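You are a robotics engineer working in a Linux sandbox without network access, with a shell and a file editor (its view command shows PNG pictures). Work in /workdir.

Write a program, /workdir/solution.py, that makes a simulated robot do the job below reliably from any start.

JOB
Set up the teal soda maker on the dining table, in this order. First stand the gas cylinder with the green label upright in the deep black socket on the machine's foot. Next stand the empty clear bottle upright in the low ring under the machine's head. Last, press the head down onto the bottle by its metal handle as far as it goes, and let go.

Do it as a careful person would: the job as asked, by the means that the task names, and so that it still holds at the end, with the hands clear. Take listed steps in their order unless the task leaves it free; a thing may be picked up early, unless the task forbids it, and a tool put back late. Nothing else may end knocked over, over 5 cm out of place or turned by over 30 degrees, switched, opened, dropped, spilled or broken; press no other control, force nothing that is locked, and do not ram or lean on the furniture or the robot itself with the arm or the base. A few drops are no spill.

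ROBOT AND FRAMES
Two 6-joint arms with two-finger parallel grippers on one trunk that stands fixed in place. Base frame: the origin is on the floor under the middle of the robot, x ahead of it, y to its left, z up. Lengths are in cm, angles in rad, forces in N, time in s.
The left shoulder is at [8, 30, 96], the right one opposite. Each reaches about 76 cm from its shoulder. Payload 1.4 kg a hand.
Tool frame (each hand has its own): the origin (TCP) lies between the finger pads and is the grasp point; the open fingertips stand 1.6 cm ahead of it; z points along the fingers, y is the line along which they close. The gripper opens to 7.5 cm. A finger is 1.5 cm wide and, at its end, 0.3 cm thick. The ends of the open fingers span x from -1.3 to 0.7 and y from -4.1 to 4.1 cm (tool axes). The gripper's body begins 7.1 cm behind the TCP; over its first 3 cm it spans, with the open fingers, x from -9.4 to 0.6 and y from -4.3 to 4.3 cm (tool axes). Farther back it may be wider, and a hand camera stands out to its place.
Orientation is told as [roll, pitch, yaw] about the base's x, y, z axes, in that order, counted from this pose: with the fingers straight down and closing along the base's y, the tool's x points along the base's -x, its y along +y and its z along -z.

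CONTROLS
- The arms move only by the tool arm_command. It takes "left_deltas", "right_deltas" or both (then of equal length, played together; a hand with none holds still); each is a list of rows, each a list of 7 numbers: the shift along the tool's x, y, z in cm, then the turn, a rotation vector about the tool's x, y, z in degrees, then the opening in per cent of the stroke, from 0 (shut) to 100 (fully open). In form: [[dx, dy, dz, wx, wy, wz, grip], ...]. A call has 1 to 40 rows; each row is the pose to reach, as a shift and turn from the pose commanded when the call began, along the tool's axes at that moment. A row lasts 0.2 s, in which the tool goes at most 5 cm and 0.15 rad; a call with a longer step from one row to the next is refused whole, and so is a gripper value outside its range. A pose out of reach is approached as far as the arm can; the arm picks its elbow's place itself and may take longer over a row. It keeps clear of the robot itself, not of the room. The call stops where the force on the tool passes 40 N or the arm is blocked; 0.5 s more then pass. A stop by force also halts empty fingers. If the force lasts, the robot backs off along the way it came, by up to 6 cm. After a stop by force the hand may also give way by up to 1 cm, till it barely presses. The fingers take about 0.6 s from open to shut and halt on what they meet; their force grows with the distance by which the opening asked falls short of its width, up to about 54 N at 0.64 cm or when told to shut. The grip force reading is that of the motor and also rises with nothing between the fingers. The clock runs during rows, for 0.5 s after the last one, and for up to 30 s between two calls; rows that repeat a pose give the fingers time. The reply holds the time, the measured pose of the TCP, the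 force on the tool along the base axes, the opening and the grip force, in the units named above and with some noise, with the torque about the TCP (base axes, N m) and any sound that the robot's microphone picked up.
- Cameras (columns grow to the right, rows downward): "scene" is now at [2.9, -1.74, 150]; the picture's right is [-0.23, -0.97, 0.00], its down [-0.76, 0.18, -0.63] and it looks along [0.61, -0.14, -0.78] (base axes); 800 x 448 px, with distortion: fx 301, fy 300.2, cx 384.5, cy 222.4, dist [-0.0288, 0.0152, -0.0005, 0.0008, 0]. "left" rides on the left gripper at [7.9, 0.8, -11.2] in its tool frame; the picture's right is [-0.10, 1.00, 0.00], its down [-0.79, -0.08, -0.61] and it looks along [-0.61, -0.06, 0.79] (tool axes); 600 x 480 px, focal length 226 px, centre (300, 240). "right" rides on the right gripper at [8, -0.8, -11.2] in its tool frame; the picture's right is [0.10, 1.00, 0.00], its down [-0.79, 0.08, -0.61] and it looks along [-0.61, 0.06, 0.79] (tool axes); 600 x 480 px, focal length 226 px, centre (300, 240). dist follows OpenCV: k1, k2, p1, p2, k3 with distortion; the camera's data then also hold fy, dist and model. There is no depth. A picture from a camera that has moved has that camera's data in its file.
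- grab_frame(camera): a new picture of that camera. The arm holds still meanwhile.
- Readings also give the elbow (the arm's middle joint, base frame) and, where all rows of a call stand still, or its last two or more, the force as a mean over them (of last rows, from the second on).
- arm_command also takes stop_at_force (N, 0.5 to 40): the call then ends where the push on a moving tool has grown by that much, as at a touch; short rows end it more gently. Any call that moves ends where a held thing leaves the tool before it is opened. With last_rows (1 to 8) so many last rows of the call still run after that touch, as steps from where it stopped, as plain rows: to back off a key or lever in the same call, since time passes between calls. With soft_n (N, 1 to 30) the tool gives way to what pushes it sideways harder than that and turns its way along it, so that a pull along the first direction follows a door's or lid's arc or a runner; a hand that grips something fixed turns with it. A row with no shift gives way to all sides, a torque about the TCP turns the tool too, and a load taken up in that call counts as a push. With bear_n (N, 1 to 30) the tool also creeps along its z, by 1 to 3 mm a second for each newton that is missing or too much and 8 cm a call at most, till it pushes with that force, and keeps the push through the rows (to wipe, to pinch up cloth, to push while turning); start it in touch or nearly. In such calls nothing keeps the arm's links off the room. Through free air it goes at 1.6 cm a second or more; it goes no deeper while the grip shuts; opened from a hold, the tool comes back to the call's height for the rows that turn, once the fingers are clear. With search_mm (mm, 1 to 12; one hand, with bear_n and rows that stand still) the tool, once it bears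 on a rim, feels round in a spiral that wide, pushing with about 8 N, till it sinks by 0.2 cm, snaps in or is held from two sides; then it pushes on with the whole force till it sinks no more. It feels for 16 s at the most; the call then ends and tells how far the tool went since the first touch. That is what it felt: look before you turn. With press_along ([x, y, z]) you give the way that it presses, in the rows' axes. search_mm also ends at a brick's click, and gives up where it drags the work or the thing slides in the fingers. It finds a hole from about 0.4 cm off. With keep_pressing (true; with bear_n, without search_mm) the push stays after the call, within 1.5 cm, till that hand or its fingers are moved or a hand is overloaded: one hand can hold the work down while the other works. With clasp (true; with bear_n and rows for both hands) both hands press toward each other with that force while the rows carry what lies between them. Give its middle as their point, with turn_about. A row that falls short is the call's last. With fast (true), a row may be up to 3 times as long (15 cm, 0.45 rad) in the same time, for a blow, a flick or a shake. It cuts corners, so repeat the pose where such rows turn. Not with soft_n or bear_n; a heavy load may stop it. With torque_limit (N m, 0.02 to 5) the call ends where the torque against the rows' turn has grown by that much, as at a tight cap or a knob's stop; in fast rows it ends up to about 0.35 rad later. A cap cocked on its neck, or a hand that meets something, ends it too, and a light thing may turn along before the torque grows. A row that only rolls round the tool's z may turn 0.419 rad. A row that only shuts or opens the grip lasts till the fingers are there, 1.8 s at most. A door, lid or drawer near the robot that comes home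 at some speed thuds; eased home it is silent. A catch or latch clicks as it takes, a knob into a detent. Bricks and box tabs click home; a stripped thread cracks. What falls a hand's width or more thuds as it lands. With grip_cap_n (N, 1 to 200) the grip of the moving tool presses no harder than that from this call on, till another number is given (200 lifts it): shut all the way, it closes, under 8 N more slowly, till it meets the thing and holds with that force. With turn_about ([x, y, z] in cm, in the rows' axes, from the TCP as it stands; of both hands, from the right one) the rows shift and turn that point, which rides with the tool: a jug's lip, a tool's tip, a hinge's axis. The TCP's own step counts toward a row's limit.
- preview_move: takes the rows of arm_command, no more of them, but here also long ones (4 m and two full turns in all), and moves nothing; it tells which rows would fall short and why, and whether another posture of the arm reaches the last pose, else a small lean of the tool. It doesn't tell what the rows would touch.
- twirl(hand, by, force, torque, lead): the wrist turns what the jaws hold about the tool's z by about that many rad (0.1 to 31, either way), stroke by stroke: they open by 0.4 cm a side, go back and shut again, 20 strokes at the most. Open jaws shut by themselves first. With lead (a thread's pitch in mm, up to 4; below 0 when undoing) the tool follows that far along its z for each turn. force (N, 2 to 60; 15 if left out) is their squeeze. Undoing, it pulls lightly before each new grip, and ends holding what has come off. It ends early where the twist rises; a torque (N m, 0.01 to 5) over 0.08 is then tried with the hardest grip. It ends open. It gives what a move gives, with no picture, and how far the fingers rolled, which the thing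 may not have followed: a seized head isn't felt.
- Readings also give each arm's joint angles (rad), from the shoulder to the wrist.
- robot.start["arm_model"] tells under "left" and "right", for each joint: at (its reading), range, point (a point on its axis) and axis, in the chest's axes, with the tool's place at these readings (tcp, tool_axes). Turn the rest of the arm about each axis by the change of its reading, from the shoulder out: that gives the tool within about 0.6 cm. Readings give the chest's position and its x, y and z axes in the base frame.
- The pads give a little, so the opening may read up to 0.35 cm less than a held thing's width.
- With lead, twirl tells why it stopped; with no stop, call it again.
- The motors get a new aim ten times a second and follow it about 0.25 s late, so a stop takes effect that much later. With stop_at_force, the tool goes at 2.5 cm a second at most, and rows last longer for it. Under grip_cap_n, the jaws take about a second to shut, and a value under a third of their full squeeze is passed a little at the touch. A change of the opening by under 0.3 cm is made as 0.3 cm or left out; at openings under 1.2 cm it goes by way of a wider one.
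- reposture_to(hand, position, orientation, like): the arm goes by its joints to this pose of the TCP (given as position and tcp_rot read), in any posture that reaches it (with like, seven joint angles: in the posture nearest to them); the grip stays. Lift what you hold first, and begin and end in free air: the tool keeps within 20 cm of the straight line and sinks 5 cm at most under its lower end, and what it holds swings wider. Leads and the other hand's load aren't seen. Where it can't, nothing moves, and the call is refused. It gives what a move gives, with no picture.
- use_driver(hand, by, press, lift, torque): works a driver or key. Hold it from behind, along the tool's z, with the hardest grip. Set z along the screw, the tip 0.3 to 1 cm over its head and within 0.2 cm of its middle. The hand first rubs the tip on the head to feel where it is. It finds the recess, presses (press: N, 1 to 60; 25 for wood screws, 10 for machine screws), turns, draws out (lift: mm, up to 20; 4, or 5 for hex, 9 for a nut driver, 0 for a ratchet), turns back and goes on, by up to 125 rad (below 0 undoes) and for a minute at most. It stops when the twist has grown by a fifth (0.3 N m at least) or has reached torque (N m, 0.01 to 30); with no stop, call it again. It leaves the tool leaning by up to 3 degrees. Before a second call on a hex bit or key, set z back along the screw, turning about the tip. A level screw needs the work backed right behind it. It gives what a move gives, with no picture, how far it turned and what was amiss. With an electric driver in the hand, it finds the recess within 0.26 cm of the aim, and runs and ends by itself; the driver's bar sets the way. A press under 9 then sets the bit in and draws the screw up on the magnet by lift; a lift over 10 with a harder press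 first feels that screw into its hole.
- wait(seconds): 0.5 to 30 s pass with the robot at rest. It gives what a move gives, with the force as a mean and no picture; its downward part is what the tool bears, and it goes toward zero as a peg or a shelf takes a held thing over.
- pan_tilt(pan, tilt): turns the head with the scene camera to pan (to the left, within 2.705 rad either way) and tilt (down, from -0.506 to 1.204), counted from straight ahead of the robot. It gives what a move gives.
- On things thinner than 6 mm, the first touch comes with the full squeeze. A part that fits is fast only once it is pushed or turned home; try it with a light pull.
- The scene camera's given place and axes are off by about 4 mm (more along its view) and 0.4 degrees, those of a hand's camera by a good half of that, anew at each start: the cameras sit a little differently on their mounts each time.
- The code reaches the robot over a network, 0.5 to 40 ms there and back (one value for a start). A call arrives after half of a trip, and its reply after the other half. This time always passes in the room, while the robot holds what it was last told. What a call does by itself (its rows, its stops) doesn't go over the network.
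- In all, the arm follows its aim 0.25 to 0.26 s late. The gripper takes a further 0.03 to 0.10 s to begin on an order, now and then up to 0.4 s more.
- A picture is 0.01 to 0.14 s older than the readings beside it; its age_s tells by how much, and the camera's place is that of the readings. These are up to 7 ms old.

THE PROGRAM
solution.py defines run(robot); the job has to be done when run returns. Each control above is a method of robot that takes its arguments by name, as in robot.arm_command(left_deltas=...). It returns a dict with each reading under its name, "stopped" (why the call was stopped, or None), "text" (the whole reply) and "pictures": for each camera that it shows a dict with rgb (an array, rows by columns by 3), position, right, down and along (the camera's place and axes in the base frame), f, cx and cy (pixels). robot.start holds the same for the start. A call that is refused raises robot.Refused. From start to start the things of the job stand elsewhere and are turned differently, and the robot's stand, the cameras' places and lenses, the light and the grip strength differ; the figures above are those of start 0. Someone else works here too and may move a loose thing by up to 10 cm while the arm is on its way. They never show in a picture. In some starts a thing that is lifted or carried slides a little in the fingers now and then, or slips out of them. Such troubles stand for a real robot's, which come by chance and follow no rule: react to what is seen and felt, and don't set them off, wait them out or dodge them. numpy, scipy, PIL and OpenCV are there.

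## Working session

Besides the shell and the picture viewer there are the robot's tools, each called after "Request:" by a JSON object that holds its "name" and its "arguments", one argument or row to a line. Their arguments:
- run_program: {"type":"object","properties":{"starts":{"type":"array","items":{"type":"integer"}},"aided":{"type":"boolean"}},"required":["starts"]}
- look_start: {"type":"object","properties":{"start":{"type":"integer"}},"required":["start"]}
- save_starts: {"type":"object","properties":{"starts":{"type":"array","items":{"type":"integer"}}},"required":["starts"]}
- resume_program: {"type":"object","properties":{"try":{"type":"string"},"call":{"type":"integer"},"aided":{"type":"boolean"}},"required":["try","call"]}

Start 0 reads:
time_s: 0.0
left_position: [39.31, 30.2, 88.91]
left_tcp_rot: [0.007, 0.017, -0.004]
left_contact_force: [-0.5, -0.7, -0.2]
left_wrist_torque: [0.03, 0.0, -0.01]
left_grip_width: 7.5
left_finger_force: 0.1
left_joint angles: [-0.002, 0.464, 0.0, 1.616, 1.077, 1.578, -0.005]
left_elbow: [19.81, 29.99, 119.6]
right_position: [39.66, -30.27, 88.42]
right_tcp_rot: [-0.005, 0.001, 0.0]
right_contact_force: [-0.6, 0.0, -0.6]
right_wrist_torque: [-0.01, -0.01, 0.02]
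right_grip_width: 7.5
right_finger_force: 0.1
right_joint angles: [-0.005, 0.468, 0.0, 1.63, 1.045, 1.576, -0.005]
right_elbow: [19.89, -30.11, 119.59]
chest position: [-0.0, 0.01, 96.01]
chest axes: [[1.0, 0.0, 0.0], [0.0, 1.0, 0.0], [0.0, 0.0, 1.0]]
head pan, tilt: [-0.229, 0.887]
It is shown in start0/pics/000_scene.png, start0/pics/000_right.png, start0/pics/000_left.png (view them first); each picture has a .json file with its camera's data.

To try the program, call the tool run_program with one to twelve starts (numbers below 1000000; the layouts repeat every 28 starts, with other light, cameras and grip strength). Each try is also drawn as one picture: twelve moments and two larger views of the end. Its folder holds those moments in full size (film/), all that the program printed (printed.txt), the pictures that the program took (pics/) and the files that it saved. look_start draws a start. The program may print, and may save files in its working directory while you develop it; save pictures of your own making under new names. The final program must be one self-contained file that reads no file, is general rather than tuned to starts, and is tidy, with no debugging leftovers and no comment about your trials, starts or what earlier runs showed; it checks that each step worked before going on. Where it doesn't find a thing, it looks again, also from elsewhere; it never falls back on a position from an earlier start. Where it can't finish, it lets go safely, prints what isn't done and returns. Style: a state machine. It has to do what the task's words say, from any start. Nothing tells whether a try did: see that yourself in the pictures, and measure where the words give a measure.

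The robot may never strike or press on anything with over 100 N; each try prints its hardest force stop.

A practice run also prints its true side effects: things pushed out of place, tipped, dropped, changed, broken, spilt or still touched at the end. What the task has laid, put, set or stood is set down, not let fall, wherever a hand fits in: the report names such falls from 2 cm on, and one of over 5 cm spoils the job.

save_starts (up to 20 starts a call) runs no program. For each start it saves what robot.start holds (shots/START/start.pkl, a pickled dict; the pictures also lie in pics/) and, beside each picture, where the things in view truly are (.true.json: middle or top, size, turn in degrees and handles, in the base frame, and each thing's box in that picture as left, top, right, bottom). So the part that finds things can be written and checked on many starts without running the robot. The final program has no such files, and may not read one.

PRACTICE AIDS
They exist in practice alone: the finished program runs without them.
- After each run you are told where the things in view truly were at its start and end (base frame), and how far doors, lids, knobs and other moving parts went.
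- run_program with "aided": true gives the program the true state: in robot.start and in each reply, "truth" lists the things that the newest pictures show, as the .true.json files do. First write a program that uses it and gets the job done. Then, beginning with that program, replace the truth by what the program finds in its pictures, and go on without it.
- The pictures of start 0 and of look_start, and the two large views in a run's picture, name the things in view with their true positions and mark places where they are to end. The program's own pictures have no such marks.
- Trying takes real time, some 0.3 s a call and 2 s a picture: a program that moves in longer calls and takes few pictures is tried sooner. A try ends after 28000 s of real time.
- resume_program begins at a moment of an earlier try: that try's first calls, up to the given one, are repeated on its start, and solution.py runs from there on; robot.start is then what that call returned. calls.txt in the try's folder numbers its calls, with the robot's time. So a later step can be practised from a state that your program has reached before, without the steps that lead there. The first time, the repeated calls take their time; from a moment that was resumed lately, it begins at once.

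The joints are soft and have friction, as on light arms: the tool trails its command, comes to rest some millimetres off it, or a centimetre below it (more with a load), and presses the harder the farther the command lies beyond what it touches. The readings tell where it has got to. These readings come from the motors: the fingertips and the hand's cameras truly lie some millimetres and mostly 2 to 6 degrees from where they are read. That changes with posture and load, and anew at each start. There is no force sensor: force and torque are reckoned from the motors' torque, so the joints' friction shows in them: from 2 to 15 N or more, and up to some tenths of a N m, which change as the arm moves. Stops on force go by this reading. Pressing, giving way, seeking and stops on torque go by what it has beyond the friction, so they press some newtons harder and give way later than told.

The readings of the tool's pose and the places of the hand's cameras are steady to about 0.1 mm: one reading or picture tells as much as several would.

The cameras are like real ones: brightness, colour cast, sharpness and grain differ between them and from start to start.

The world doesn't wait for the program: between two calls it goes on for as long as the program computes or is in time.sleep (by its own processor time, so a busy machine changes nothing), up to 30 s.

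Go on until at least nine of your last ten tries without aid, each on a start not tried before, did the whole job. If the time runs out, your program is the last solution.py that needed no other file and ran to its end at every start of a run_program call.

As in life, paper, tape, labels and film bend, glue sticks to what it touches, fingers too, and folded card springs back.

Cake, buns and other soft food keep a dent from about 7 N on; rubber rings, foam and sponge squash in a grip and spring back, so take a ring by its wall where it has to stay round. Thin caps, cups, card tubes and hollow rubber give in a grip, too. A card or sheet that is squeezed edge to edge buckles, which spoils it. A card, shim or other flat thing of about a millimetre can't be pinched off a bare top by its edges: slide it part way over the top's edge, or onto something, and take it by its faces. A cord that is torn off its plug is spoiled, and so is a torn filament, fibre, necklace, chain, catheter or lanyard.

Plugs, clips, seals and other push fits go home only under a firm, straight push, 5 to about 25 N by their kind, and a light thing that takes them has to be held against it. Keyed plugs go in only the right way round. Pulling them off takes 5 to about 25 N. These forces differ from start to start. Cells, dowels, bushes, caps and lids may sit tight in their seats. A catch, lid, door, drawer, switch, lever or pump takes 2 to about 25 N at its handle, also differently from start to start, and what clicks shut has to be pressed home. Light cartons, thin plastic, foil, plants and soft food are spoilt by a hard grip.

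```bash
cd /workdir && ls -laR . | head -50 && cat start0/pics/*.json && nproc && free -g && python3 -V && pip list 2>/dev/null
```

```text
.:
total 16
drwxr-xr-x  4 agent agent 4096 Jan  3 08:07 .
drwxr-xr-x 22 root  root  4096 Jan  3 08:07 ..
drwxr-xr-x  2 agent agent 4096 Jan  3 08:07 pics
drwxr-xr-x  3 agent agent 4096 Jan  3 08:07 start0

./pics:
total 8
drwxr-xr-x 2 agent agent 4096 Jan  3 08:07 .
drwxr-xr-x 4 agent agent 4096 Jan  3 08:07 ..

./start0:
total 12
drwxr-xr-x 3 agent agent 4096 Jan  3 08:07 .
drwxr-xr-x 4 agent agent 4096 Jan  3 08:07 ..
drwxr-xr-x 2 agent agent 4096 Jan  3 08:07 pics

./start0/pics:
total 1236
drwxr-xr-x 2 agent agent   4096 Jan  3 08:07 .
drwxr-xr-x 3 agent agent   4096 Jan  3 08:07 ..
-rw-r--r-- 1 agent agent    196 Jan  1  1970 000_left.json
-rw-r--r-- 1 agent agent 321569 Jan  1  1970 000_left.png
-rw-r--r-- 1 agent agent    194 Jan  1  1970 000_right.json
-rw-r--r-- 1 agent agent 388909 Jan  1  1970 000_right.png
-rw-r--r-- 1 agent agent    272 Jan  1  1970 000_scene.json
-rw-r--r-- 1 agent agent 530503 Jan  1  1970 000_scene.png
{"position": [31.59, 31.11, 100.25], "right": [0.0994, 0.995, 0.0056], "down": [0.7984, -0.0831, 0.5963], "along": [0.5938, -0.0548, -0.8027], "f": 225.7, "cx": 300.0, "cy": 240.0, "age_s": 0.084}{"position": [31.73, -31.16, 99.7], "right": [-0.0988, 0.9951, -0.0041], "down": [0.7891, 0.0809, 0.6089], "along": [0.6062, 0.057, -0.7933], "f": 225.7, "cx": 300.0, "cy": 240.0, "age_s": 0.07}{"position": [2.9, -1.74, 150.0], "right": [-0.2261, -0.9741, 0.0], "down": [-0.7554, 0.1754, -0.6314], "along": [0.615, -0.1428, -0.7755], "f": 301.0, "cx": 384.5, "cy": 222.4, "fy": 300.2, "dist": [-0.0288, 0.0152, -0.0005, 0.0008, 0], "model": "radial", "age_s": 0.064}2
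               total        used        free      shared  buff/cache   available
Mem:               3           0           3           0           0           3
Swap:              0           0           0
Python 3.13.15
```

View /workdir/start0/pics/000_scene.png

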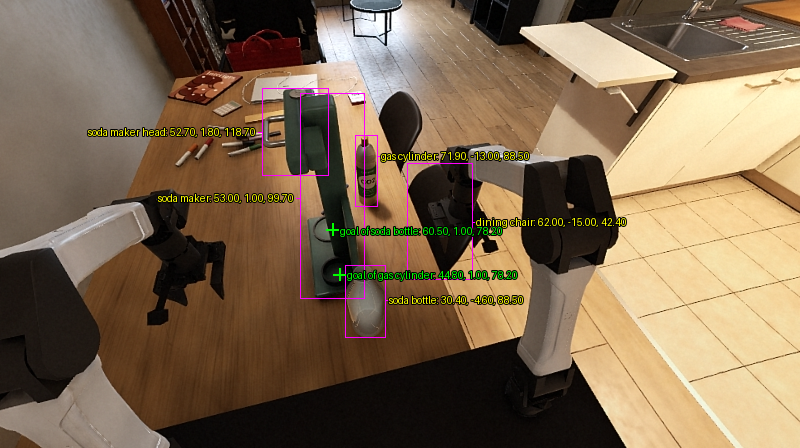

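View /workdir/start0/pics/000_right.png

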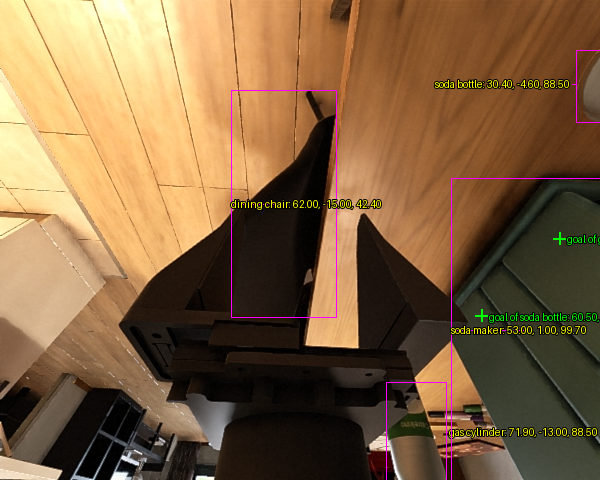

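View /workdir/start0/pics/000_left.png

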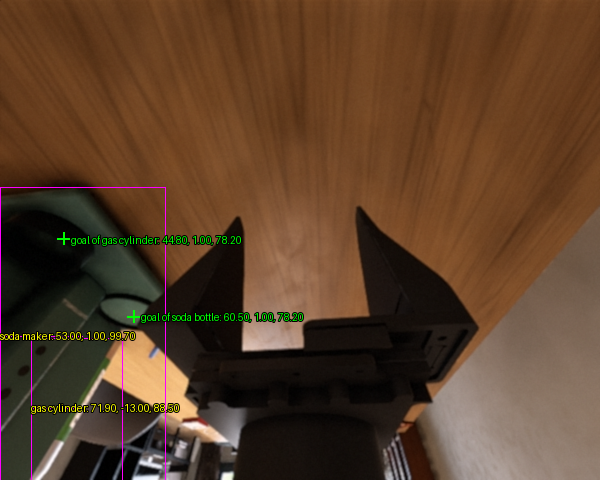

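Request:
{"name": "save_starts", "arguments": {
  "starts": [0,1,2,3,4,5,6,7,8,9,10,11,12,13,14,15,16,17,18,19]
}}

```text
shots/0: start.pkl, pics/000_scene.true.json, pics/000_right.true.json, pics/000_left.true.json
shots/1: start.pkl, pics/000_scene.true.json, pics/000_right.true.json, pics/000_left.true.json
shots/2: start.pkl, pics/000_scene.true.json, pics/000_right.true.json, pics/000_left.true.json
shots/3: start.pkl, pics/000_scene.true.json, pics/000_right.true.json, pics/000_left.true.json
shots/4: start.pkl, pics/000_scene.true.json, pics/000_right.true.json, pics/000_left.true.json
shots/5: start.pkl, pics/000_scene.true.json, pics/000_right.true.json, pics/000_left.true.json
shots/6: start.pkl, pics/000_scene.true.json, pics/000_right.true.json, pics/000_left.true.json
shots/7: start.pkl, pics/000_scene.true.json, pics/000_right.true.json, pics/000_left.true.json
shots/8: start.pkl, pics/000_scene.true.json, pics/000_right.true.json, pics/000_left.true.json
shots/9: start.pkl, pics/000_scene.true.json, pics/000_right.true.json, pics/000_left.true.json
shots/10: start.pkl, pics/000_scene.true.json, pics/000_right.true.json, pics/000_left.true.json
shots/11: start.pkl, pics/000_scene.true.json, pics/000_right.true.json, pics/000_left.true.json
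shots/12: start.pkl, pics/000_scene.true.json, pics/000_right.true.json, pics/000_left.true.json
shots/13: start.pkl, pics/000_scene.true.json, pics/000_right.true.json, pics/000_left.true.json
shots/14: start.pkl, pics/000_scene.true.json, pics/000_right.true.json, pics/000_left.true.json
shots/15: start.pkl, pics/000_scene.true.json, pics/000_right.true.json, pics/000_left.true.json
shots/16: start.pkl, pics/000_scene.true.json, pics/000_right.true.json, pics/000_left.true.json
shots/17: start.pkl, pics/000_scene.true.json, pics/000_right.true.json, pics/000_left.true.json
shots/18: start.pkl, pics/000_scene.true.json, pics/000_right.true.json, pics/000_left.true.json
shots/19: start.pkl, pics/000_scene.true.json, pics/000_right.true.json, pics/000_left.true.json
```

```bash
cd /workdir && ls -R shots/0 && cat shots/0/pics/*scene*.true.json; python3 -c "
import pickle
d=pickle.load(open('shots/0/start.pkl','rb'))
for k,v in d.items():
    if k!='pictures': print(k,':',v)
for k,v in d['pictures'].items(): print(k,{a:b for a,b in v.items() if a!='rgb'})
import cv2,scipy,numpy; print(cv2.__version__,scipy.__version__,numpy.__version__)
"; python3 -c "import matplotlib"; python3 -c "import torch"; python3 -c "import sklearn"; python3 -c "import numba"; which gcc g++
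```

```text
shots/0:
pics
start.pkl

shots/0/pics:
000_left.json
000_left.png
000_left.true.json
000_right.json
000_right.png
000_right.true.json
000_scene.json
000_scene.png
000_scene.true.json
{"time_s": 0.0, "things": [{"name": "gas cylinder", "centre": [71.9, -13.0, 88.5], "size": [6.0, 6.0, 25.0], "yaw": -90.0, "tilt": 0, "foot_top_z": [76.0, 101.0], "box": [355, 135, 377, 206]}, {"name": "gas cylinder bay", "top": [44.8, 1.0, 78.2], "size": [6.8, 6.8], "yaw": 180.0}, {"name": "soda bottle", "centre": [30.4, -4.6, 88.5], "size": [8.0, 7.8, 25.0], "yaw": 96.0, "tilt": 0, "foot_top_z": [76.0, 101.0], "box": [345, 265, 385, 337]}, {"name": "soda bottle seat", "top": [60.5, 1.0, 78.2], "size": [8.8, 8.8], "yaw": 180.0}, {"name": "soda maker head", "centre": [52.7, 1.8, 118.7], "handles": [[52.5, 8.0, 118.8]], "moves": "slides", "axis": [0.0, 0.0, -1.0], "now": 0.09, "shut_open": [0.0, 13.1], "box": [262, 88, 328, 175]}, {"name": "soda maker", "centre": [53.0, 1.0, 99.7], "size": [27.0, 13.0, 47.5], "yaw": 180.0, "tilt": 0, "foot_top_z": [76.0, 123.5], "box": [300, 93, 364, 298]}, {"name": "dining chair", "centre": [62.0, -15.0, 42.4], "size": [47.0, 56.1, 85.7], "yaw": 180.0, "tilt": 0, "foot_top_z": [-0.4, 85.3], "box": [407, 163, 472, 279]}]}stopped : None
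text : time_s: 0.0
left_position: [39.31, 30.2, 88.91]
left_tcp_rot: [0.007, 0.017, -0.004]
left_contact_force: [-0.5, -0.7, -0.2]
left_wrist_torque: [0.03, 0.0, -0.01]
left_grip_width: 7.5
left_finger_force: 0.1
left_joint angles: [-0.002, 0.464, 0.0, 1.616, 1.077, 1.578, -0.005]
left_elbow: [19.81, 29.99, 119.6]
right_position: [39.66, -30.27, 88.42]
right_tcp_rot: [-0.005, 0.001, 0.0]
right_contact_force: [-0.6, 0.0, -0.6]
right_wrist_torque: [-0.01, -0.01, 0.02]
right_grip_width: 7.5
right_finger_force: 0.1
right_joint angles: [-0.005, 0.468, 0.0, 1.63, 1.045, 1.576, -0.005]
right_elbow: [19.89, -30.11, 119.59]
chest position: [-0.0, 0.01, 96.01]
chest axes: [[1.0, 0.0, 0.0], [0.0, 1.0, 0.0], [0.0, 0.0, 1.0]]
head pan, tilt: [-0.229, 0.887]
time_s : 0.0
left_position : [39.31, 30.2, 88.91]
left_tcp_rot : [0.007, 0.017, -0.004]
left_contact_force : [-0.5, -0.7, -0.2]
left_wrist_torque : [0.03, 0.0, -0.01]
left_grip_width : 7.5
left_finger_force : 0.1
left_joint angles : [-0.002, 0.464, 0.0, 1.616, 1.077, 1.578, -0.005]
left_elbow : [19.81, 29.99, 119.6]
right_position : [39.66, -30.27, 88.42]
right_tcp_rot : [-0.005, 0.001, 0.0]
right_contact_force : [-0.6, 0.0, -0.6]
right_wrist_torque : [-0.01, -0.01, 0.02]
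right_grip_width : 7.5
right_finger_force : 0.1
right_joint angles : [-0.005, 0.468, 0.0, 1.63, 1.045, 1.576, -0.005]
right_elbow : [19.89, -30.11, 119.59]
chest position : [-0.0, 0.01, 96.01]
chest axes : [[1.0, 0.0, 0.0], [0.0, 1.0, 0.0], [0.0, 0.0, 1.0]]
head pan, tilt : [-0.229, 0.887]
arm_model : {'left': {'at': [-0.00192, 0.46461, 0.0, 1.6167, 1.07739, 1.57778, -0.00489], 'range': [[-2.58309, 3.01942], [-1.53589, 2.05949], [0.0, 0.0], [0.03491, 3.05433], [-1.53589, 1.53589], [0.03491, 3.10669], [-2.05949, 2.05949]], 'point': [[6.0, 30.0, -4.09], [8.0, 30.0, 0.0], [8.0, 30.0, 0.0], [19.83, 30.02, 23.6], [44.14, 30.07, 16.86], [47.96, 30.08, 9.4], [43.95, 30.1, 5.94]], 'axis': [[0.0, 0.0, -1.0], [-0.0019, 1.0, 0.0], [0.0, 0.0, 0.0], [-0.0019, 1.0, 0.0], [-0.0019, 1.0, 0.0], [0.9999, 0.0019, -0.0172], [0.0172, -0.0069, 0.9998]], 'slides': [False, False, False, False, False, False, False], 'tcp': [39.32, 30.2, -7.09], 'tool_axes': [[-0.9998, 0.003, 0.0172], [0.0031, 1.0, 0.0069], [-0.0172, 0.0069, -0.9998]]}, 'right': {'at': [-0.00471, 0.46757, 0.0, 1.62961, 1.04598, 1.57568, -0.00489], 'range': [[-2.58309, 3.01942], [-1.53589, 2.05949], [0.0, 0.0], [0.03491, 3.05433], [-1.53589, 1.53589], [0.03491, 3.10669], [-2.05949, 2.05949]], 'point': [[6.0, -30.0, -4.09], [8.0, -30.01, 0.0], [8.0, -30.01, 0.0], [19.9, -30.06, 23.57], [44.1, -30.18, 16.45], [48.04, -30.2, 9.04], [44.08, -30.2, 5.52]], 'axis': [[0.0, 0.0, 1.0], [0.0047, 1.0, 0.0], [0.0, 0.0, 0.0], [0.0047, 1.0, 0.0], [0.0047, 1.0, 0.0], [-1.0, 0.0047, 0.0014], [-0.0015, -0.0049, -1.0]], 'slides': [False, False, False, False, False, False, False], 'tcp': [39.66, -30.26, -7.58], 'tool_axes': [[-1.0, -0.0001, 0.0015], [-0.0001, 1.0, -0.0049], [-0.0015, -0.0049, -1.0]]}}
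scene {'position': array([  2.9 ,  -1.74, 150.  ]), 'right': array([-0.2261, -0.9741,  0.    ]), 'down': array([-0.7554,  0.1754, -0.6314]), 'along': array([ 0.615 , -0.1428, -0.7755]), 'f': 301.0, 'cx': 384.5, 'cy': 222.4, 'fy': 300.2, 'dist': array([-0.0288,  0.0152, -0.0005,  0.0008,  0.    ]), 'model': 'radial', 'age_s': 0.064}
right {'position': array([ 31.73, -31.16,  99.7 ]), 'right': array([-0.0988,  0.9951, -0.0041]), 'down': array([0.7891, 0.0809, 0.6089]), 'along': array([ 0.6062,  0.057 , -0.7933]), 'f': 225.7, 'cx': 300.0, 'cy': 240.0, 'age_s': 0.07}
left {'position': array([ 31.59,  31.11, 100.25]), 'right': array([0.0994, 0.995 , 0.0056]), 'down': array([ 0.7984, -0.0831,  0.5963]), 'along': array([ 0.5938, -0.0548, -0.8027]), 'f': 225.7, 'cx': 300.0, 'cy': 240.0, 'age_s': 0.084}
4.12.0 1.16.1 2.3.5Traceback (most recent call last):
  File "<string>", line 1, in <module>
    import matplotlib
ModuleNotFoundError: No module named 'matplotlib'
Traceback (most recent call last):
  File "<string>", line 1, in <module>
    import torch
ModuleNotFoundError: No module named 'torch'
Traceback (most recent call last):
  File "<string>", line 1, in <module>
    import sklearn
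ModuleNotFoundError: No module named 'sklearn'
Traceback (most recent call last):
  File "<string>", line 1, in <module>
    import numba
ModuleNotFoundError: No module named 'numba'
which: no gcc in (/usr/local/sbin:/usr/local/bin:/usr/sbin:/usr/bin:/sbin:/bin)
which: no g++ in (/usr/local/sbin:/usr/local/bin:/usr/sbin:/usr/bin:/sbin:/bin)
```

```bash
cd /workdir && python3 -c "
import json,pickle,glob
for s in range(20):
    t=json.load(open(f'shots/{s}/pics/000_scene.true.json'))['things']
    d=pickle.load(open(f'shots/{s}/start.pkl','rb'))
    print('---',s,d['head pan, tilt'],d['chest position'],d['left_position'],d['right_position'],d['pictures']['scene']['position'],d['pictures']['scene']['f'],d['pictures']['left']['f'])
    for x in t:
        print('   ',{k:v for k,v in x.items() if k not in('box','tilt','moves','axis')})
"
python3 -c "
import cv2,numpy as np
for k in range(0,20,6):
    ims=[cv2.imread(f'/workdir/shots/{s}/pics/000_scene.png') for s in range(k,min(20,k+6))]
    print([i.shape for i in ims])
    while len(ims)<6: ims.append(ims[0]*0)
    cv2.imwrite(f'/tmp/m{k}.png',np.vstack([np.hstack(ims[i:i+2]) for i in (0,2,4)]))
"
```

```text
--- 0 [-0.229, 0.887] [-0.0, 0.01, 96.01] [39.31, 30.2, 88.91] [39.66, -30.27, 88.42] [  2.9   -1.74 150.  ] 301.0 225.7
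    {'name': 'gas cylinder', 'centre': [71.9, -13.0, 88.5], 'size': [6.0, 6.0, 25.0], 'yaw': -90.0, 'foot_top_z': [76.0, 101.0]}
    {'name': 'gas cylinder bay', 'top': [44.8, 1.0, 78.2], 'size': [6.8, 6.8], 'yaw': 180.0}
    {'name': 'soda bottle', 'centre': [30.4, -4.6, 88.5], 'size': [8.0, 7.8, 25.0], 'yaw': 96.0, 'foot_top_z': [76.0, 101.0]}
    {'name': 'soda bottle seat', 'top': [60.5, 1.0, 78.2], 'size': [8.8, 8.8], 'yaw': 180.0}
    {'name': 'soda maker head', 'centre': [52.7, 1.8, 118.7], 'handles': [[52.5, 8.0, 118.8]], 'now': 0.09, 'shut_open': [0.0, 13.1]}
    {'name': 'soda maker', 'centre': [53.0, 1.0, 99.7], 'size': [27.0, 13.0, 47.5], 'yaw': 180.0, 'foot_top_z': [76.0, 123.5]}
    {'name': 'dining chair', 'centre': [62.0, -15.0, 42.4], 'size': [47.0, 56.1, 85.7], 'yaw': 180.0, 'foot_top_z': [-0.4, 85.3]}
--- 1 [0.061, 0.932] [0.0, -0.02, 96.01] [39.8, 30.36, 88.47] [39.62, -30.1, 88.42] [  2.83   0.45 149.67] 302.7 225.7
    {'name': 'gas cylinder', 'centre': [71.9, -18.0, 88.5], 'size': [6.0, 6.0, 25.0], 'yaw': -90.0, 'foot_top_z': [76.0, 101.0]}
    {'name': 'gas cylinder bay', 'top': [44.8, -4.0, 78.2], 'size': [6.8, 6.8], 'yaw': 180.0}
    {'name': 'soda bottle', 'centre': [31.8, -18.8, 88.5], 'size': [8.0, 7.8, 25.0], 'yaw': 117.0, 'foot_top_z': [76.0, 101.0]}
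    {'name': 'soda bottle seat', 'top': [60.5, -4.0, 78.2], 'size': [8.8, 8.8], 'yaw': 180.0}
    {'name': 'soda maker head', 'centre': [52.7, -3.2, 118.7], 'handles': [[52.5, 3.0, 118.8]], 'now': 0.09, 'shut_open': [0.0, 13.1]}
    {'name': 'soda maker', 'centre': [53.0, -4.0, 99.7], 'size': [27.0, 13.0, 47.5], 'yaw': 180.0, 'foot_top_z': [76.0, 123.5]}
    {'name': 'ballpoint pen', 'centre': [74.2, -7.2, 76.5], 'size': [15.0, 1.4, 1.1], 'yaw': -42.0, 'foot_top_z': [75.6, 77.3]}
    {'name': 'dining chair', 'centre': [62.0, -20.0, 42.4], 'size': [47.0, 56.1, 85.7], 'yaw': 180.0, 'foot_top_z': [-0.4, 85.3]}
--- 2 [0.257, 0.887] [0.01, -0.01, 96.02] [39.63, 30.16, 88.48] [39.81, -30.29, 88.4] [  2.85   1.95 150.01] 311.6 225.7
    {'name': 'gas cylinder', 'centre': [76.9, -8.0, 88.5], 'size': [6.0, 6.0, 25.0], 'yaw': -90.0, 'foot_top_z': [76.0, 101.0]}
    {'name': 'gas cylinder bay', 'top': [49.8, 6.0, 78.2], 'size': [6.8, 6.8], 'yaw': 180.0}
    {'name': 'soda bottle', 'centre': [35.4, -15.9, 88.5], 'size': [8.0, 7.8, 25.0], 'yaw': 89.0, 'foot_top_z': [76.0, 101.0]}
    {'name': 'soda maker head', 'centre': [57.7, 6.8, 118.7], 'handles': [[57.5, 13.0, 118.8]], 'now': 0.09, 'shut_open': [0.0, 13.1]}
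    {'name': 'soda maker', 'centre': [58.0, 6.0, 99.7], 'size': [27.0, 13.0, 47.5], 'yaw': 180.0, 'foot_top_z': [76.0, 123.5]}
--- 3 [-0.337, 1.016] [0.0, 0.02, 95.99] [39.91, 30.28, 88.57] [39.75, -29.97, 88.45] [  1.94  -2.3  149.06] 288.1 225.7
    {'name': 'gas cylinder', 'centre': [76.9, -13.0, 88.5], 'size': [6.0, 6.0, 25.0], 'yaw': -90.0, 'foot_top_z': [76.0, 101.0]}
    {'name': 'gas cylinder bay', 'top': [49.8, 1.0, 78.2], 'size': [6.8, 6.8], 'yaw': 180.0}
    {'name': 'soda bottle', 'centre': [29.3, -9.3, 88.5], 'size': [8.0, 7.8, 25.0], 'yaw': -123.0, 'foot_top_z': [76.0, 101.0]}
    {'name': 'soda bottle seat', 'top': [65.5, 1.0, 78.2], 'size': [8.8, 8.8], 'yaw': 180.0}
    {'name': 'soda maker head', 'centre': [57.7, 1.8, 118.7], 'handles': [[57.5, 8.0, 118.8]], 'now': 0.09, 'shut_open': [0.0, 13.1]}
    {'name': 'soda maker', 'centre': [58.0, 1.0, 99.7], 'size': [27.0, 13.0, 47.5], 'yaw': 180.0, 'foot_top_z': [76.0, 123.5]}
--- 4 [-0.038, 0.84] [0.01, 0.01, 96.0] [39.34, 29.95, 88.76] [39.67, -29.73, 88.41] [  3.35  -0.32 150.38] 377.8 225.7
    {'name': 'gas cylinder', 'centre': [71.9, -13.0, 88.5], 'size': [6.0, 6.0, 25.0], 'yaw': -90.0, 'foot_top_z': [76.0, 101.0]}
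    {'name': 'gas cylinder bay', 'top': [44.8, 1.0, 78.2], 'size': [6.8, 6.8], 'yaw': 180.0}
    {'name': 'soda bottle', 'centre': [30.7, -7.7, 88.5], 'size': [8.0, 7.8, 25.0], 'yaw': -19.0, 'foot_top_z': [76.0, 101.0]}
    {'name': 'soda bottle seat', 'top': [60.5, 1.0, 78.2], 'size': [8.8, 8.8], 'yaw': 180.0}
    {'name': 'soda maker head', 'centre': [52.7, 1.8, 118.7], 'handles': [[52.5, 8.0, 118.8]], 'now': 0.09, 'shut_open': [0.0, 13.1]}
    {'name': 'soda maker', 'centre': [53.0, 1.0, 99.7], 'size': [27.0, 13.0, 47.5], 'yaw': 180.0, 'foot_top_z': [76.0, 123.5]}
    {'name': 'dining chair', 'centre': [62.0, -15.0, 42.4], 'size': [47.0, 56.1, 85.7], 'yaw': 180.0, 'foot_top_z': [-0.4, 85.3]}
--- 5 [-0.326, 1.009] [-0.01, 0.02, 96.0] [39.58, 30.32, 88.53] [39.89, -29.94, 88.44] [  2.01  -2.24 149.11] 344.3 225.7
    {'name': 'gas cylinder', 'centre': [76.9, -13.0, 88.5], 'size': [6.0, 6.0, 25.0], 'yaw': -90.0, 'foot_top_z': [76.0, 101.0]}
    {'name': 'gas cylinder bay', 'top': [49.8, 1.0, 78.2], 'size': [6.8, 6.8], 'yaw': 180.0}
    {'name': 'soda bottle', 'centre': [30.0, -9.3, 88.5], 'size': [8.0, 7.8, 25.0], 'yaw': 2.0, 'foot_top_z': [76.0, 101.0]}
    {'name': 'soda maker head', 'centre': [57.7, 1.8, 118.7], 'handles': [[57.5, 8.0, 118.8]], 'now': 0.09, 'shut_open': [0.0, 13.1]}
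    {'name': 'soda maker', 'centre': [58.0, 1.0, 99.7], 'size': [27.0, 13.0, 47.5], 'yaw': 180.0, 'foot_top_z': [76.0, 123.5]}
--- 6 [-0.291, 0.796] [-0.0, -0.01, 95.99] [39.75, 30.29, 88.48] [39.71, -30.07, 88.42] [  3.23  -2.36 150.73] 334.1 225.7
    {'name': 'gas cylinder', 'centre': [76.9, -18.0, 88.5], 'size': [6.0, 6.0, 25.0], 'yaw': -90.0, 'foot_top_z': [76.0, 101.0]}
    {'name': 'gas cylinder bay', 'top': [49.8, -4.0, 78.2], 'size': [6.8, 6.8], 'yaw': 180.0}
    {'name': 'soda bottle', 'centre': [34.5, -12.0, 88.5], 'size': [8.0, 7.8, 25.0], 'yaw': 101.0, 'foot_top_z': [76.0, 101.0]}
    {'name': 'soda bottle seat', 'top': [65.5, -4.0, 78.2], 'size': [8.8, 8.8], 'yaw': 180.0}
    {'name': 'soda maker head', 'centre': [57.7, -3.2, 118.7], 'handles': [[57.5, 3.0, 118.8]], 'now': 0.09, 'shut_open': [0.0, 13.1]}
    {'name': 'soda maker', 'centre': [58.0, -4.0, 99.7], 'size': [27.0, 13.0, 47.5], 'yaw': 180.0, 'foot_top_z': [76.0, 123.5]}
--- 7 [0.281, 0.843] [0.0, -0.01, 95.99] [39.77, 29.93, 88.55] [39.84, -30.22, 88.43] [  3.03   2.2  150.35] 324.8 225.7
    {'name': 'gas cylinder', 'centre': [76.9, -8.0, 88.5], 'size': [6.0, 6.0, 25.0], 'yaw': -90.0, 'foot_top_z': [76.0, 101.0]}
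    {'name': 'gas cylinder bay', 'top': [49.8, 6.0, 78.2], 'size': [6.8, 6.8], 'yaw': 180.0}
    {'name': 'soda bottle', 'centre': [31.4, -12.7, 88.5], 'size': [8.0, 7.8, 25.0], 'yaw': -162.0, 'foot_top_z': [76.0, 101.0]}
    {'name': 'soda maker head', 'centre': [57.7, 6.8, 118.7], 'handles': [[57.5, 13.0, 118.8]], 'now': 0.09, 'shut_open': [0.0, 13.1]}
    {'name': 'soda maker', 'centre': [58.0, 6.0, 99.7], 'size': [27.0, 13.0, 47.5], 'yaw': 180.0, 'foot_top_z': [76.0, 123.5]}
--- 8 [0.173, 0.836] [0.0, 0.01, 96.02] [39.73, 30.12, 88.52] [39.63, -29.96, 88.46] [  3.25   1.38 150.41] 360.2 225.7
    {'name': 'gas cylinder', 'centre': [76.9, -13.0, 88.5], 'size': [6.0, 6.0, 25.0], 'yaw': -90.0, 'foot_top_z': [76.0, 101.0]}
    {'name': 'gas cylinder bay', 'top': [49.8, 1.0, 78.2], 'size': [6.8, 6.8], 'yaw': 180.0}
    {'name': 'soda bottle', 'centre': [33.9, -0.8, 88.5], 'size': [8.0, 7.8, 25.0], 'yaw': -139.0, 'foot_top_z': [76.0, 101.0]}
    {'name': 'soda maker head', 'centre': [57.7, 1.8, 118.7], 'handles': [[57.5, 8.0, 118.8]], 'now': 0.09, 'shut_open': [0.0, 13.1]}
    {'name': 'soda maker', 'centre': [58.0, 1.0, 99.7], 'size': [27.0, 13.0, 47.5], 'yaw': 180.0, 'foot_top_z': [76.0, 123.5]}
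--- 9 [0.269, 0.902] [-0.01, 0.01, 96.0] [39.79, 29.78, 88.53] [39.68, -30.13, 88.43] [  2.74   2.03 149.9 ] 339.3 225.7
    {'name': 'gas cylinder', 'centre': [71.9, -13.0, 88.5], 'size': [6.0, 6.0, 25.0], 'yaw': -90.0, 'foot_top_z': [76.0, 101.0]}
    {'name': 'gas cylinder bay', 'top': [44.8, 1.0, 78.2], 'size': [6.8, 6.8], 'yaw': 180.0}
    {'name': 'soda bottle', 'centre': [27.3, -10.5, 88.5], 'size': [8.0, 7.8, 25.0], 'yaw': -165.0, 'foot_top_z': [76.0, 101.0]}
    {'name': 'soda bottle seat', 'top': [60.5, 1.0, 78.2], 'size': [8.8, 8.8], 'yaw': 180.0}
    {'name': 'soda maker head', 'centre': [52.7, 1.8, 118.7], 'handles': [[52.5, 8.0, 118.8]], 'now': 0.09, 'shut_open': [0.0, 13.1]}
    {'name': 'soda maker', 'centre': [53.0, 1.0, 99.7], 'size': [27.0, 13.0, 47.5], 'yaw': 180.0, 'foot_top_z': [76.0, 123.5]}
    {'name': 'dining chair', 'centre': [62.0, -15.0, 42.4], 'size': [47.0, 56.1, 85.7], 'yaw': 180.0, 'foot_top_z': [-0.4, 85.3]}
--- 10 [-0.143, 0.916] [-0.01, -0.0, 95.99] [39.79, 30.29, 88.48] [39.67, -29.96, 88.42] [  2.86  -1.07 149.78] 392.3 225.7
    {'name': 'gas cylinder', 'centre': [76.9, -13.0, 88.5], 'size': [6.0, 6.0, 25.0], 'yaw': -90.0, 'foot_top_z': [76.0, 101.0]}
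    {'name': 'gas cylinder bay', 'top': [49.8, 1.0, 78.2], 'size': [6.8, 6.8], 'yaw': 180.0}
    {'name': 'soda bottle', 'centre': [32.6, -7.5, 88.5], 'size': [8.0, 7.8, 25.0], 'yaw': -63.0, 'foot_top_z': [76.0, 101.0]}
    {'name': 'soda bottle seat', 'top': [65.5, 1.0, 78.2], 'size': [8.8, 8.8], 'yaw': 180.0}
    {'name': 'soda maker head', 'centre': [57.7, 1.8, 118.7], 'handles': [[57.5, 8.0, 118.8]], 'now': 0.09, 'shut_open': [0.0, 13.1]}
    {'name': 'soda maker', 'centre': [58.0, 1.0, 99.7], 'size': [27.0, 13.0, 47.5], 'yaw': 180.0, 'foot_top_z': [76.0, 123.5]}
--- 11 [-0.223, 0.881] [-0.0, 0.01, 95.99] [39.65, 29.89, 88.54] [39.77, -29.93, 88.41] [  2.94  -1.71 150.05] 277.9 225.7
    {'name': 'gas cylinder', 'centre': [71.9, -18.0, 88.5], 'size': [6.0, 6.0, 25.0], 'yaw': -90.0, 'foot_top_z': [76.0, 101.0]}
    {'name': 'gas cylinder bay', 'top': [44.8, -4.0, 78.2], 'size': [6.8, 6.8], 'yaw': 180.0}
    {'name': 'soda bottle', 'centre': [28.3, -9.8, 88.5], 'size': [8.0, 7.8, 25.0], 'yaw': -101.0, 'foot_top_z': [76.0, 101.0]}
    {'name': 'soda bottle seat', 'top': [60.5, -4.0, 78.2], 'size': [8.8, 8.8], 'yaw': 180.0}
    {'name': 'soda maker head', 'centre': [52.7, -3.2, 118.7], 'handles': [[52.5, 3.0, 118.8]], 'now': 0.09, 'shut_open': [0.0, 13.1]}
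    {'name': 'soda maker', 'centre': [53.0, -4.0, 99.7], 'size': [27.0, 13.0, 47.5], 'yaw': 180.0, 'foot_top_z': [76.0, 123.5]}
    {'name': 'ballpoint pen', 'centre': [74.2, -7.2, 76.5], 'size': [15.0, 1.4, 1.1], 'yaw': -42.0, 'foot_top_z': [75.6, 77.3]}
    {'name': 'dining chair', 'centre': [62.0, -20.0, 42.4], 'size': [47.0, 56.1, 85.7], 'yaw': 180.0, 'foot_top_z': [-0.4, 85.3]}
--- 12 [0.29, 0.927] [0.0, -0.01, 96.01] [39.8, 30.31, 88.54] [39.67, -30.09, 88.42] [  2.56   2.13 149.7 ] 362.6 225.7
    {'name': 'gas cylinder', 'centre': [76.9, -8.0, 88.5], 'size': [6.0, 6.0, 25.0], 'yaw': -90.0, 'foot_top_z': [76.0, 101.0]}
    {'name': 'gas cylinder bay', 'top': [49.8, 6.0, 78.2], 'size': [6.8, 6.8], 'yaw': 180.0}
    {'name': 'soda bottle', 'centre': [30.7, -6.1, 88.5], 'size': [8.0, 7.8, 25.0], 'yaw': 139.0, 'foot_top_z': [76.0, 101.0]}
    {'name': 'soda maker head', 'centre': [57.7, 6.8, 118.7], 'handles': [[57.5, 13.0, 118.8]], 'now': 0.09, 'shut_open': [0.0, 13.1]}
    {'name': 'soda maker', 'centre': [58.0, 6.0, 99.7], 'size': [27.0, 13.0, 47.5], 'yaw': 180.0, 'foot_top_z': [76.0, 123.5]}
--- 13 [-0.18, 0.784] [0.01, -0.02, 96.0] [39.32, 30.33, 89.13] [40.04, -29.97, 89.01] [  3.5   -1.47 150.84] 388.7 225.7
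    {'name': 'gas cylinder', 'centre': [81.9, -18.0, 88.5], 'size': [6.0, 6.0, 25.0], 'yaw': -90.0, 'foot_top_z': [76.0, 101.0]}
    {'name': 'gas cylinder bay', 'top': [54.8, -4.0, 78.2], 'size': [6.8, 6.8], 'yaw': 180.0}
    {'name': 'soda bottle', 'centre': [37.8, -11.9, 88.5], 'size': [8.0, 7.8, 25.0], 'yaw': -105.0, 'foot_top_z': [76.0, 101.0]}
    {'name': 'soda bottle seat', 'top': [70.5, -4.0, 78.2], 'size': [8.8, 8.8], 'yaw': 180.0}
    {'name': 'soda maker head', 'centre': [62.7, -3.2, 118.7], 'handles': [[62.5, 3.0, 118.8]], 'now': 0.09, 'shut_open': [0.0, 13.1]}
    {'name': 'soda maker', 'centre': [63.0, -4.0, 99.7], 'size': [27.0, 13.0, 47.5], 'yaw': 180.0, 'foot_top_z': [76.0, 123.5]}
--- 14 [-0.129, 0.813] [-0.01, -0.01, 95.99] [39.66, 30.03, 88.45] [39.74, -30.08, 88.34] [  3.42  -1.04 150.59] 383.7 225.7
    {'name': 'gas cylinder', 'centre': [76.9, -13.0, 88.5], 'size': [6.0, 6.0, 25.0], 'yaw': -90.0, 'foot_top_z': [76.0, 101.0]}
    {'name': 'gas cylinder bay', 'top': [49.8, 1.0, 78.2], 'size': [6.8, 6.8], 'yaw': 180.0}
    {'name': 'soda bottle', 'centre': [36.0, -10.4, 88.5], 'size': [8.0, 7.8, 25.0], 'yaw': -154.0, 'foot_top_z': [76.0, 101.0]}
    {'name': 'soda maker head', 'centre': [57.7, 1.8, 118.7], 'handles': [[57.5, 8.0, 118.8]], 'now': 0.09, 'shut_open': [0.0, 13.1]}
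    {'name': 'soda maker', 'centre': [58.0, 1.0, 99.7], 'size': [27.0, 13.0, 47.5], 'yaw': 180.0, 'foot_top_z': [76.0, 123.5]}
--- 15 [0.141, 0.824] [0.0, 0.0, 96.0] [50.12, 30.02, 89.14] [39.77, -30.32, 88.43] [  3.35   1.12 150.5 ] 333.9 225.7
    {'name': 'gas cylinder', 'centre': [66.4, -14.1, 88.5], 'size': [6.0, 6.0, 25.0], 'yaw': -135.0, 'foot_top_z': [76.0, 101.0]}
    {'name': 'gas cylinder bay', 'top': [57.1, 15.0, 78.2], 'size': [6.8, 6.8], 'yaw': 135.0}
    {'name': 'soda bottle', 'centre': [41.1, 26.4, 88.5], 'size': [8.0, 7.8, 25.0], 'yaw': -159.0, 'foot_top_z': [76.0, 101.0]}
    {'name': 'soda bottle seat', 'top': [68.2, 3.9, 78.2], 'size': [8.8, 8.8], 'yaw': 135.0}
    {'name': 'soda maker head', 'centre': [63.3, 10.0, 118.7], 'handles': [[67.5, 14.5, 118.8]], 'now': 0.09, 'shut_open': [0.0, 13.1]}
    {'name': 'soda maker', 'centre': [62.9, 9.2, 99.7], 'size': [27.0, 13.0, 47.5], 'yaw': 135.0, 'foot_top_z': [76.0, 123.5]}
    {'name': 'ballpoint pen', 'centre': [75.7, -8.1, 76.5], 'size': [15.0, 1.4, 1.1], 'yaw': -87.0, 'foot_top_z': [75.6, 77.3]}
    {'name': 'dining chair', 'centre': [58.0, -8.5, 42.4], 'size': [47.0, 56.1, 85.7], 'yaw': 135.0, 'foot_top_z': [-0.4, 85.3]}
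    {'name': 'fizz key', 'centre': [68.5, 4.2, 121.0], 'handles': [[68.5, 4.2, 121.2]], 'now': -0.0, 'shut_open': [0.0, 0.3]}
--- 16 [-0.134, 0.881] [0.01, 0.0, 96.01] [39.25, 30.1, 89.1] [39.87, -30.07, 88.32] [  3.07  -1.03 150.05] 378.4 225.7
    {'name': 'gas cylinder', 'centre': [71.9, -18.0, 88.5], 'size': [6.0, 6.0, 25.0], 'yaw': -90.0, 'foot_top_z': [76.0, 101.0]}
    {'name': 'gas cylinder bay', 'top': [44.8, -4.0, 78.2], 'size': [6.8, 6.8], 'yaw': 180.0}
    {'name': 'soda bottle', 'centre': [24.8, -20.0, 88.5], 'size': [8.0, 7.8, 25.0], 'yaw': -13.0, 'foot_top_z': [76.0, 101.0]}
    {'name': 'soda bottle seat', 'top': [60.5, -4.0, 78.2], 'size': [8.8, 8.8], 'yaw': 180.0}
    {'name': 'soda maker head', 'centre': [52.7, -3.2, 118.7], 'handles': [[52.5, 3.0, 118.8]], 'now': 0.09, 'shut_open': [0.0, 13.1]}
    {'name': 'soda maker', 'centre': [53.0, -4.0, 99.7], 'size': [27.0, 13.0, 47.5], 'yaw': 180.0, 'foot_top_z': [76.0, 123.5]}
    {'name': 'ballpoint pen', 'centre': [74.2, -7.2, 76.5], 'size': [15.0, 1.4, 1.1], 'yaw': -42.0, 'foot_top_z': [75.6, 77.3]}
    {'name': 'dining chair', 'centre': [62.0, -20.0, 42.4], 'size': [47.0, 56.1, 85.7], 'yaw': 180.0, 'foot_top_z': [-0.4, 85.3]}
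--- 17 [0.15, 0.92] [-0.0, 0.01, 95.99] [39.78, 30.09, 88.52] [39.64, -30.0, 88.43] [  2.83   1.13 149.76] 372.7 225.7
    {'name': 'gas cylinder', 'centre': [76.9, -13.0, 88.5], 'size': [6.0, 6.0, 25.0], 'yaw': -90.0, 'foot_top_z': [76.0, 101.0]}
    {'name': 'gas cylinder bay', 'top': [49.8, 1.0, 78.2], 'size': [6.8, 6.8], 'yaw': 180.0}
    {'name': 'soda bottle', 'centre': [30.0, -8.9, 88.5], 'size': [8.0, 7.8, 25.0], 'yaw': -116.0, 'foot_top_z': [76.0, 101.0]}
    {'name': 'soda bottle seat', 'top': [65.5, 1.0, 78.2], 'size': [8.8, 8.8], 'yaw': 180.0}
    {'name': 'soda maker head', 'centre': [57.7, 1.8, 118.7], 'handles': [[57.5, 8.0, 118.8]], 'now': 0.09, 'shut_open': [0.0, 13.1]}
    {'name': 'soda maker', 'centre': [58.0, 1.0, 99.7], 'size': [27.0, 13.0, 47.5], 'yaw': 180.0, 'foot_top_z': [76.0, 123.5]}
--- 18 [-0.077, 0.892] [0.01, -0.01, 96.0] [39.83, 30.06, 88.54] [39.66, -29.95, 88.44] [  3.05  -0.59 149.96] 277.8 225.7
    {'name': 'gas cylinder', 'centre': [76.9, -8.0, 88.5], 'size': [6.0, 6.0, 25.0], 'yaw': -90.0, 'foot_top_z': [76.0, 101.0]}
    {'name': 'gas cylinder bay', 'top': [49.8, 6.0, 78.2], 'size': [6.8, 6.8], 'yaw': 180.0}
    {'name': 'soda bottle', 'centre': [30.5, -13.1, 88.5], 'size': [8.0, 7.8, 25.0], 'yaw': -150.0, 'foot_top_z': [76.0, 101.0]}
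    {'name': 'soda maker head', 'centre': [57.7, 6.8, 118.7], 'handles': [[57.5, 13.0, 118.8]], 'now': 0.09, 'shut_open': [0.0, 13.1]}
    {'name': 'soda maker', 'centre': [58.0, 6.0, 99.7], 'size': [27.0, 13.0, 47.5], 'yaw': 180.0, 'foot_top_z': [76.0, 123.5]}
--- 19 [-0.131, 0.801] [-0.01, -0.02, 96.01] [39.29, 30.28, 88.88] [39.71, -29.96, 88.43] [  3.48  -1.06 150.69] 378.5 225.7
    {'name': 'gas cylinder', 'centre': [76.9, -18.0, 88.5], 'size': [6.0, 6.0, 25.0], 'yaw': -90.0, 'foot_top_z': [76.0, 101.0]}
    {'name': 'gas cylinder bay', 'top': [49.8, -4.0, 78.2], 'size': [6.8, 6.8], 'yaw': 180.0}
    {'name': 'soda bottle', 'centre': [34.4, -14.5, 88.5], 'size': [8.0, 7.8, 25.0], 'yaw': 89.0, 'foot_top_z': [76.0, 101.0]}
    {'name': 'soda bottle seat', 'top': [65.5, -4.0, 78.2], 'size': [8.8, 8.8], 'yaw': 180.0}
    {'name': 'soda maker head', 'centre': [57.7, -3.2, 118.7], 'handles': [[57.5, 3.0, 118.8]], 'now': 0.09, 'shut_open': [0.0, 13.1]}
    {'name': 'soda maker', 'centre': [58.0, -4.0, 99.7], 'size': [27.0, 13.0, 47.5], 'yaw': 180.0, 'foot_top_z': [76.0, 123.5]}
[(448, 800, 3), (448, 800, 3), (448, 800, 3), (448, 800, 3), (448, 800, 3), (448, 800, 3)]
[(448, 800, 3), (448, 800, 3), (448, 800, 3), (448, 800, 3), (448, 800, 3), (448, 800, 3)]
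[(448, 800, 3), (448, 800, 3), (448, 800, 3), (448, 800, 3), (448, 800, 3), (448, 800, 3)]
[(448, 800, 3), (448, 800, 3)]
```

View /tmp/m0.png

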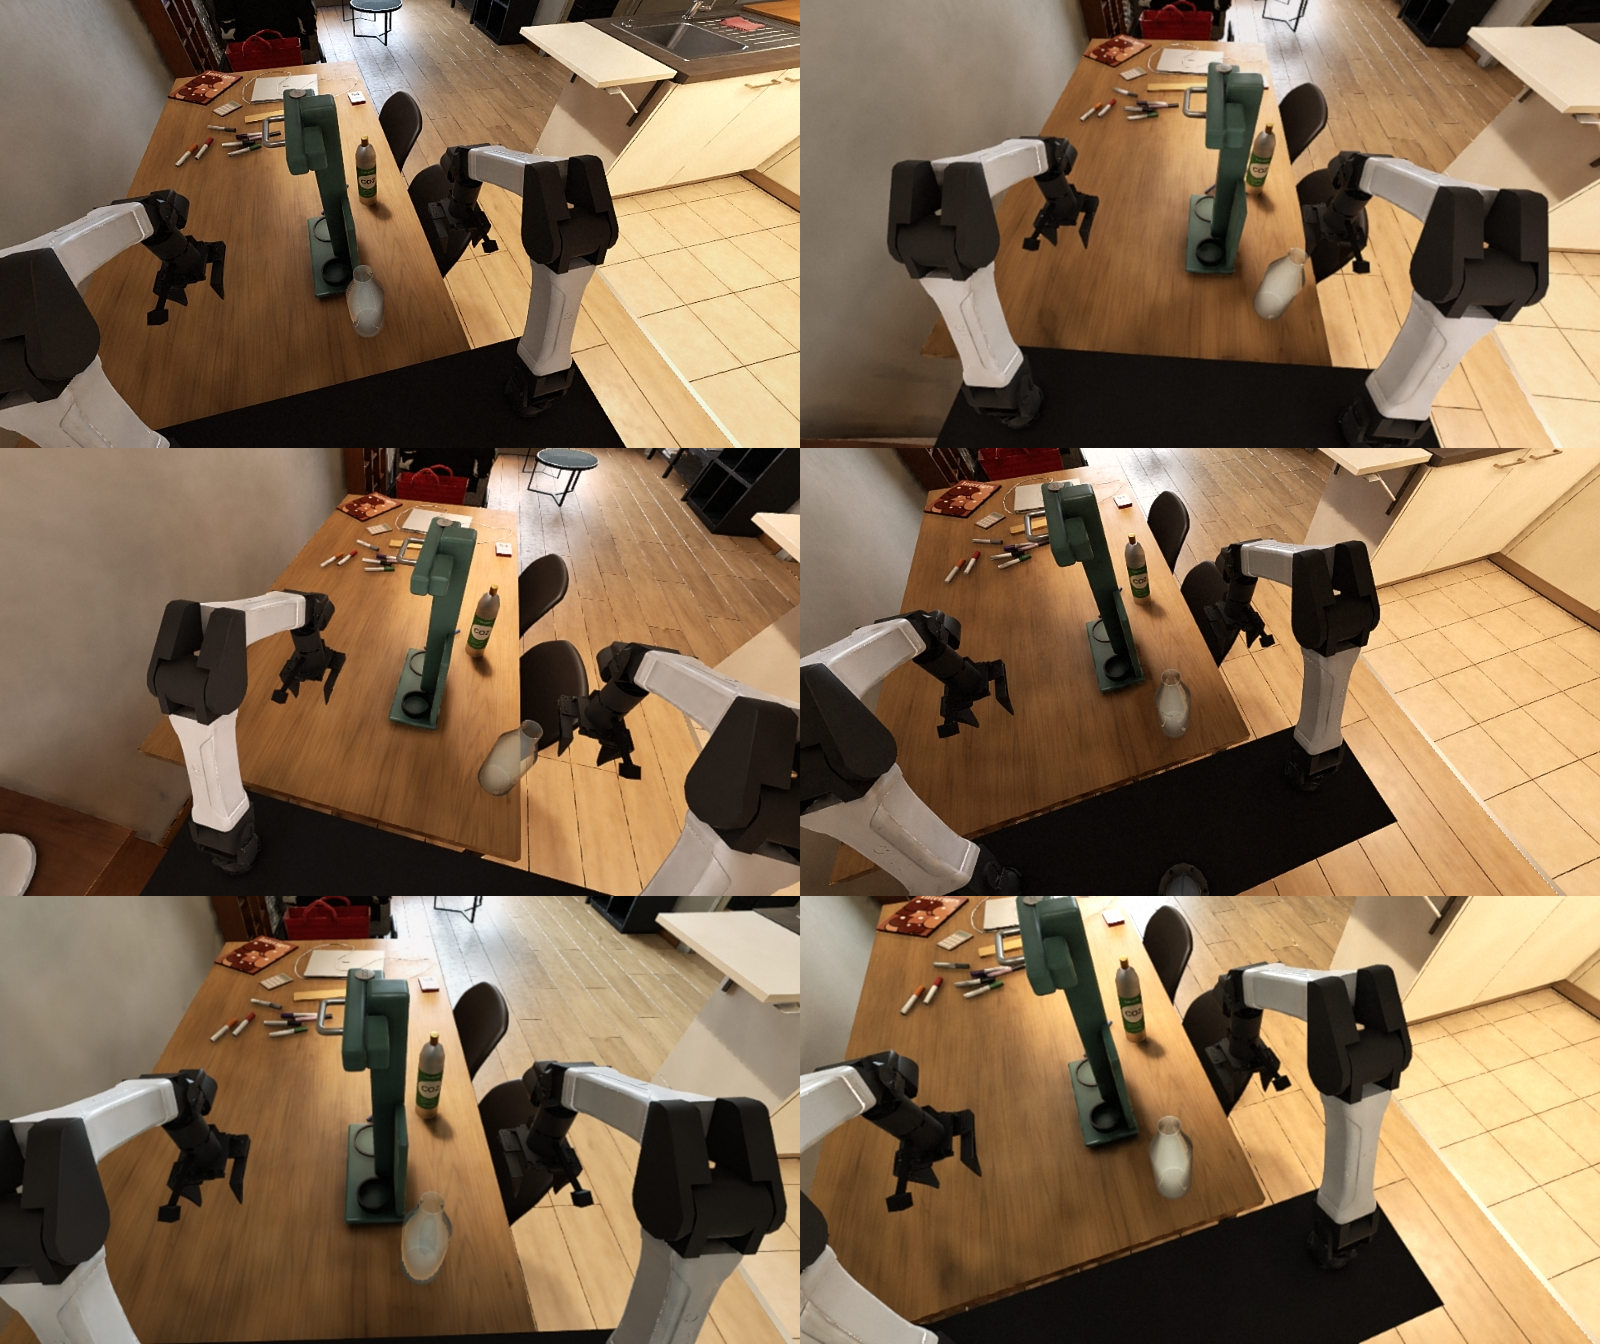

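Request:
{"name": "save_starts", "arguments": {
  "starts": [20,21,22,23,24,25,26,27,28,43]
}}

```text
shots/20: start.pkl, pics/000_scene.true.json, pics/000_right.true.json, pics/000_left.true.json
shots/21: start.pkl, pics/000_scene.true.json, pics/000_right.true.json, pics/000_left.true.json
shots/22: start.pkl, pics/000_scene.true.json, pics/000_right.true.json, pics/000_left.true.json
shots/23: start.pkl, pics/000_scene.true.json, pics/000_right.true.json, pics/000_left.true.json
shots/24: start.pkl, pics/000_scene.true.json, pics/000_right.true.json, pics/000_left.true.json
shots/25: start.pkl, pics/000_scene.true.json, pics/000_right.true.json, pics/000_left.true.json
shots/26: start.pkl, pics/000_scene.true.json, pics/000_right.true.json, pics/000_left.true.json
shots/27: start.pkl, pics/000_scene.true.json, pics/000_right.true.json, pics/000_left.true.json
shots/28: start.pkl, pics/000_scene.true.json, pics/000_right.true.json, pics/000_left.true.json
shots/43: start.pkl, pics/000_scene.true.json, pics/000_right.true.json, pics/000_left.true.json
```

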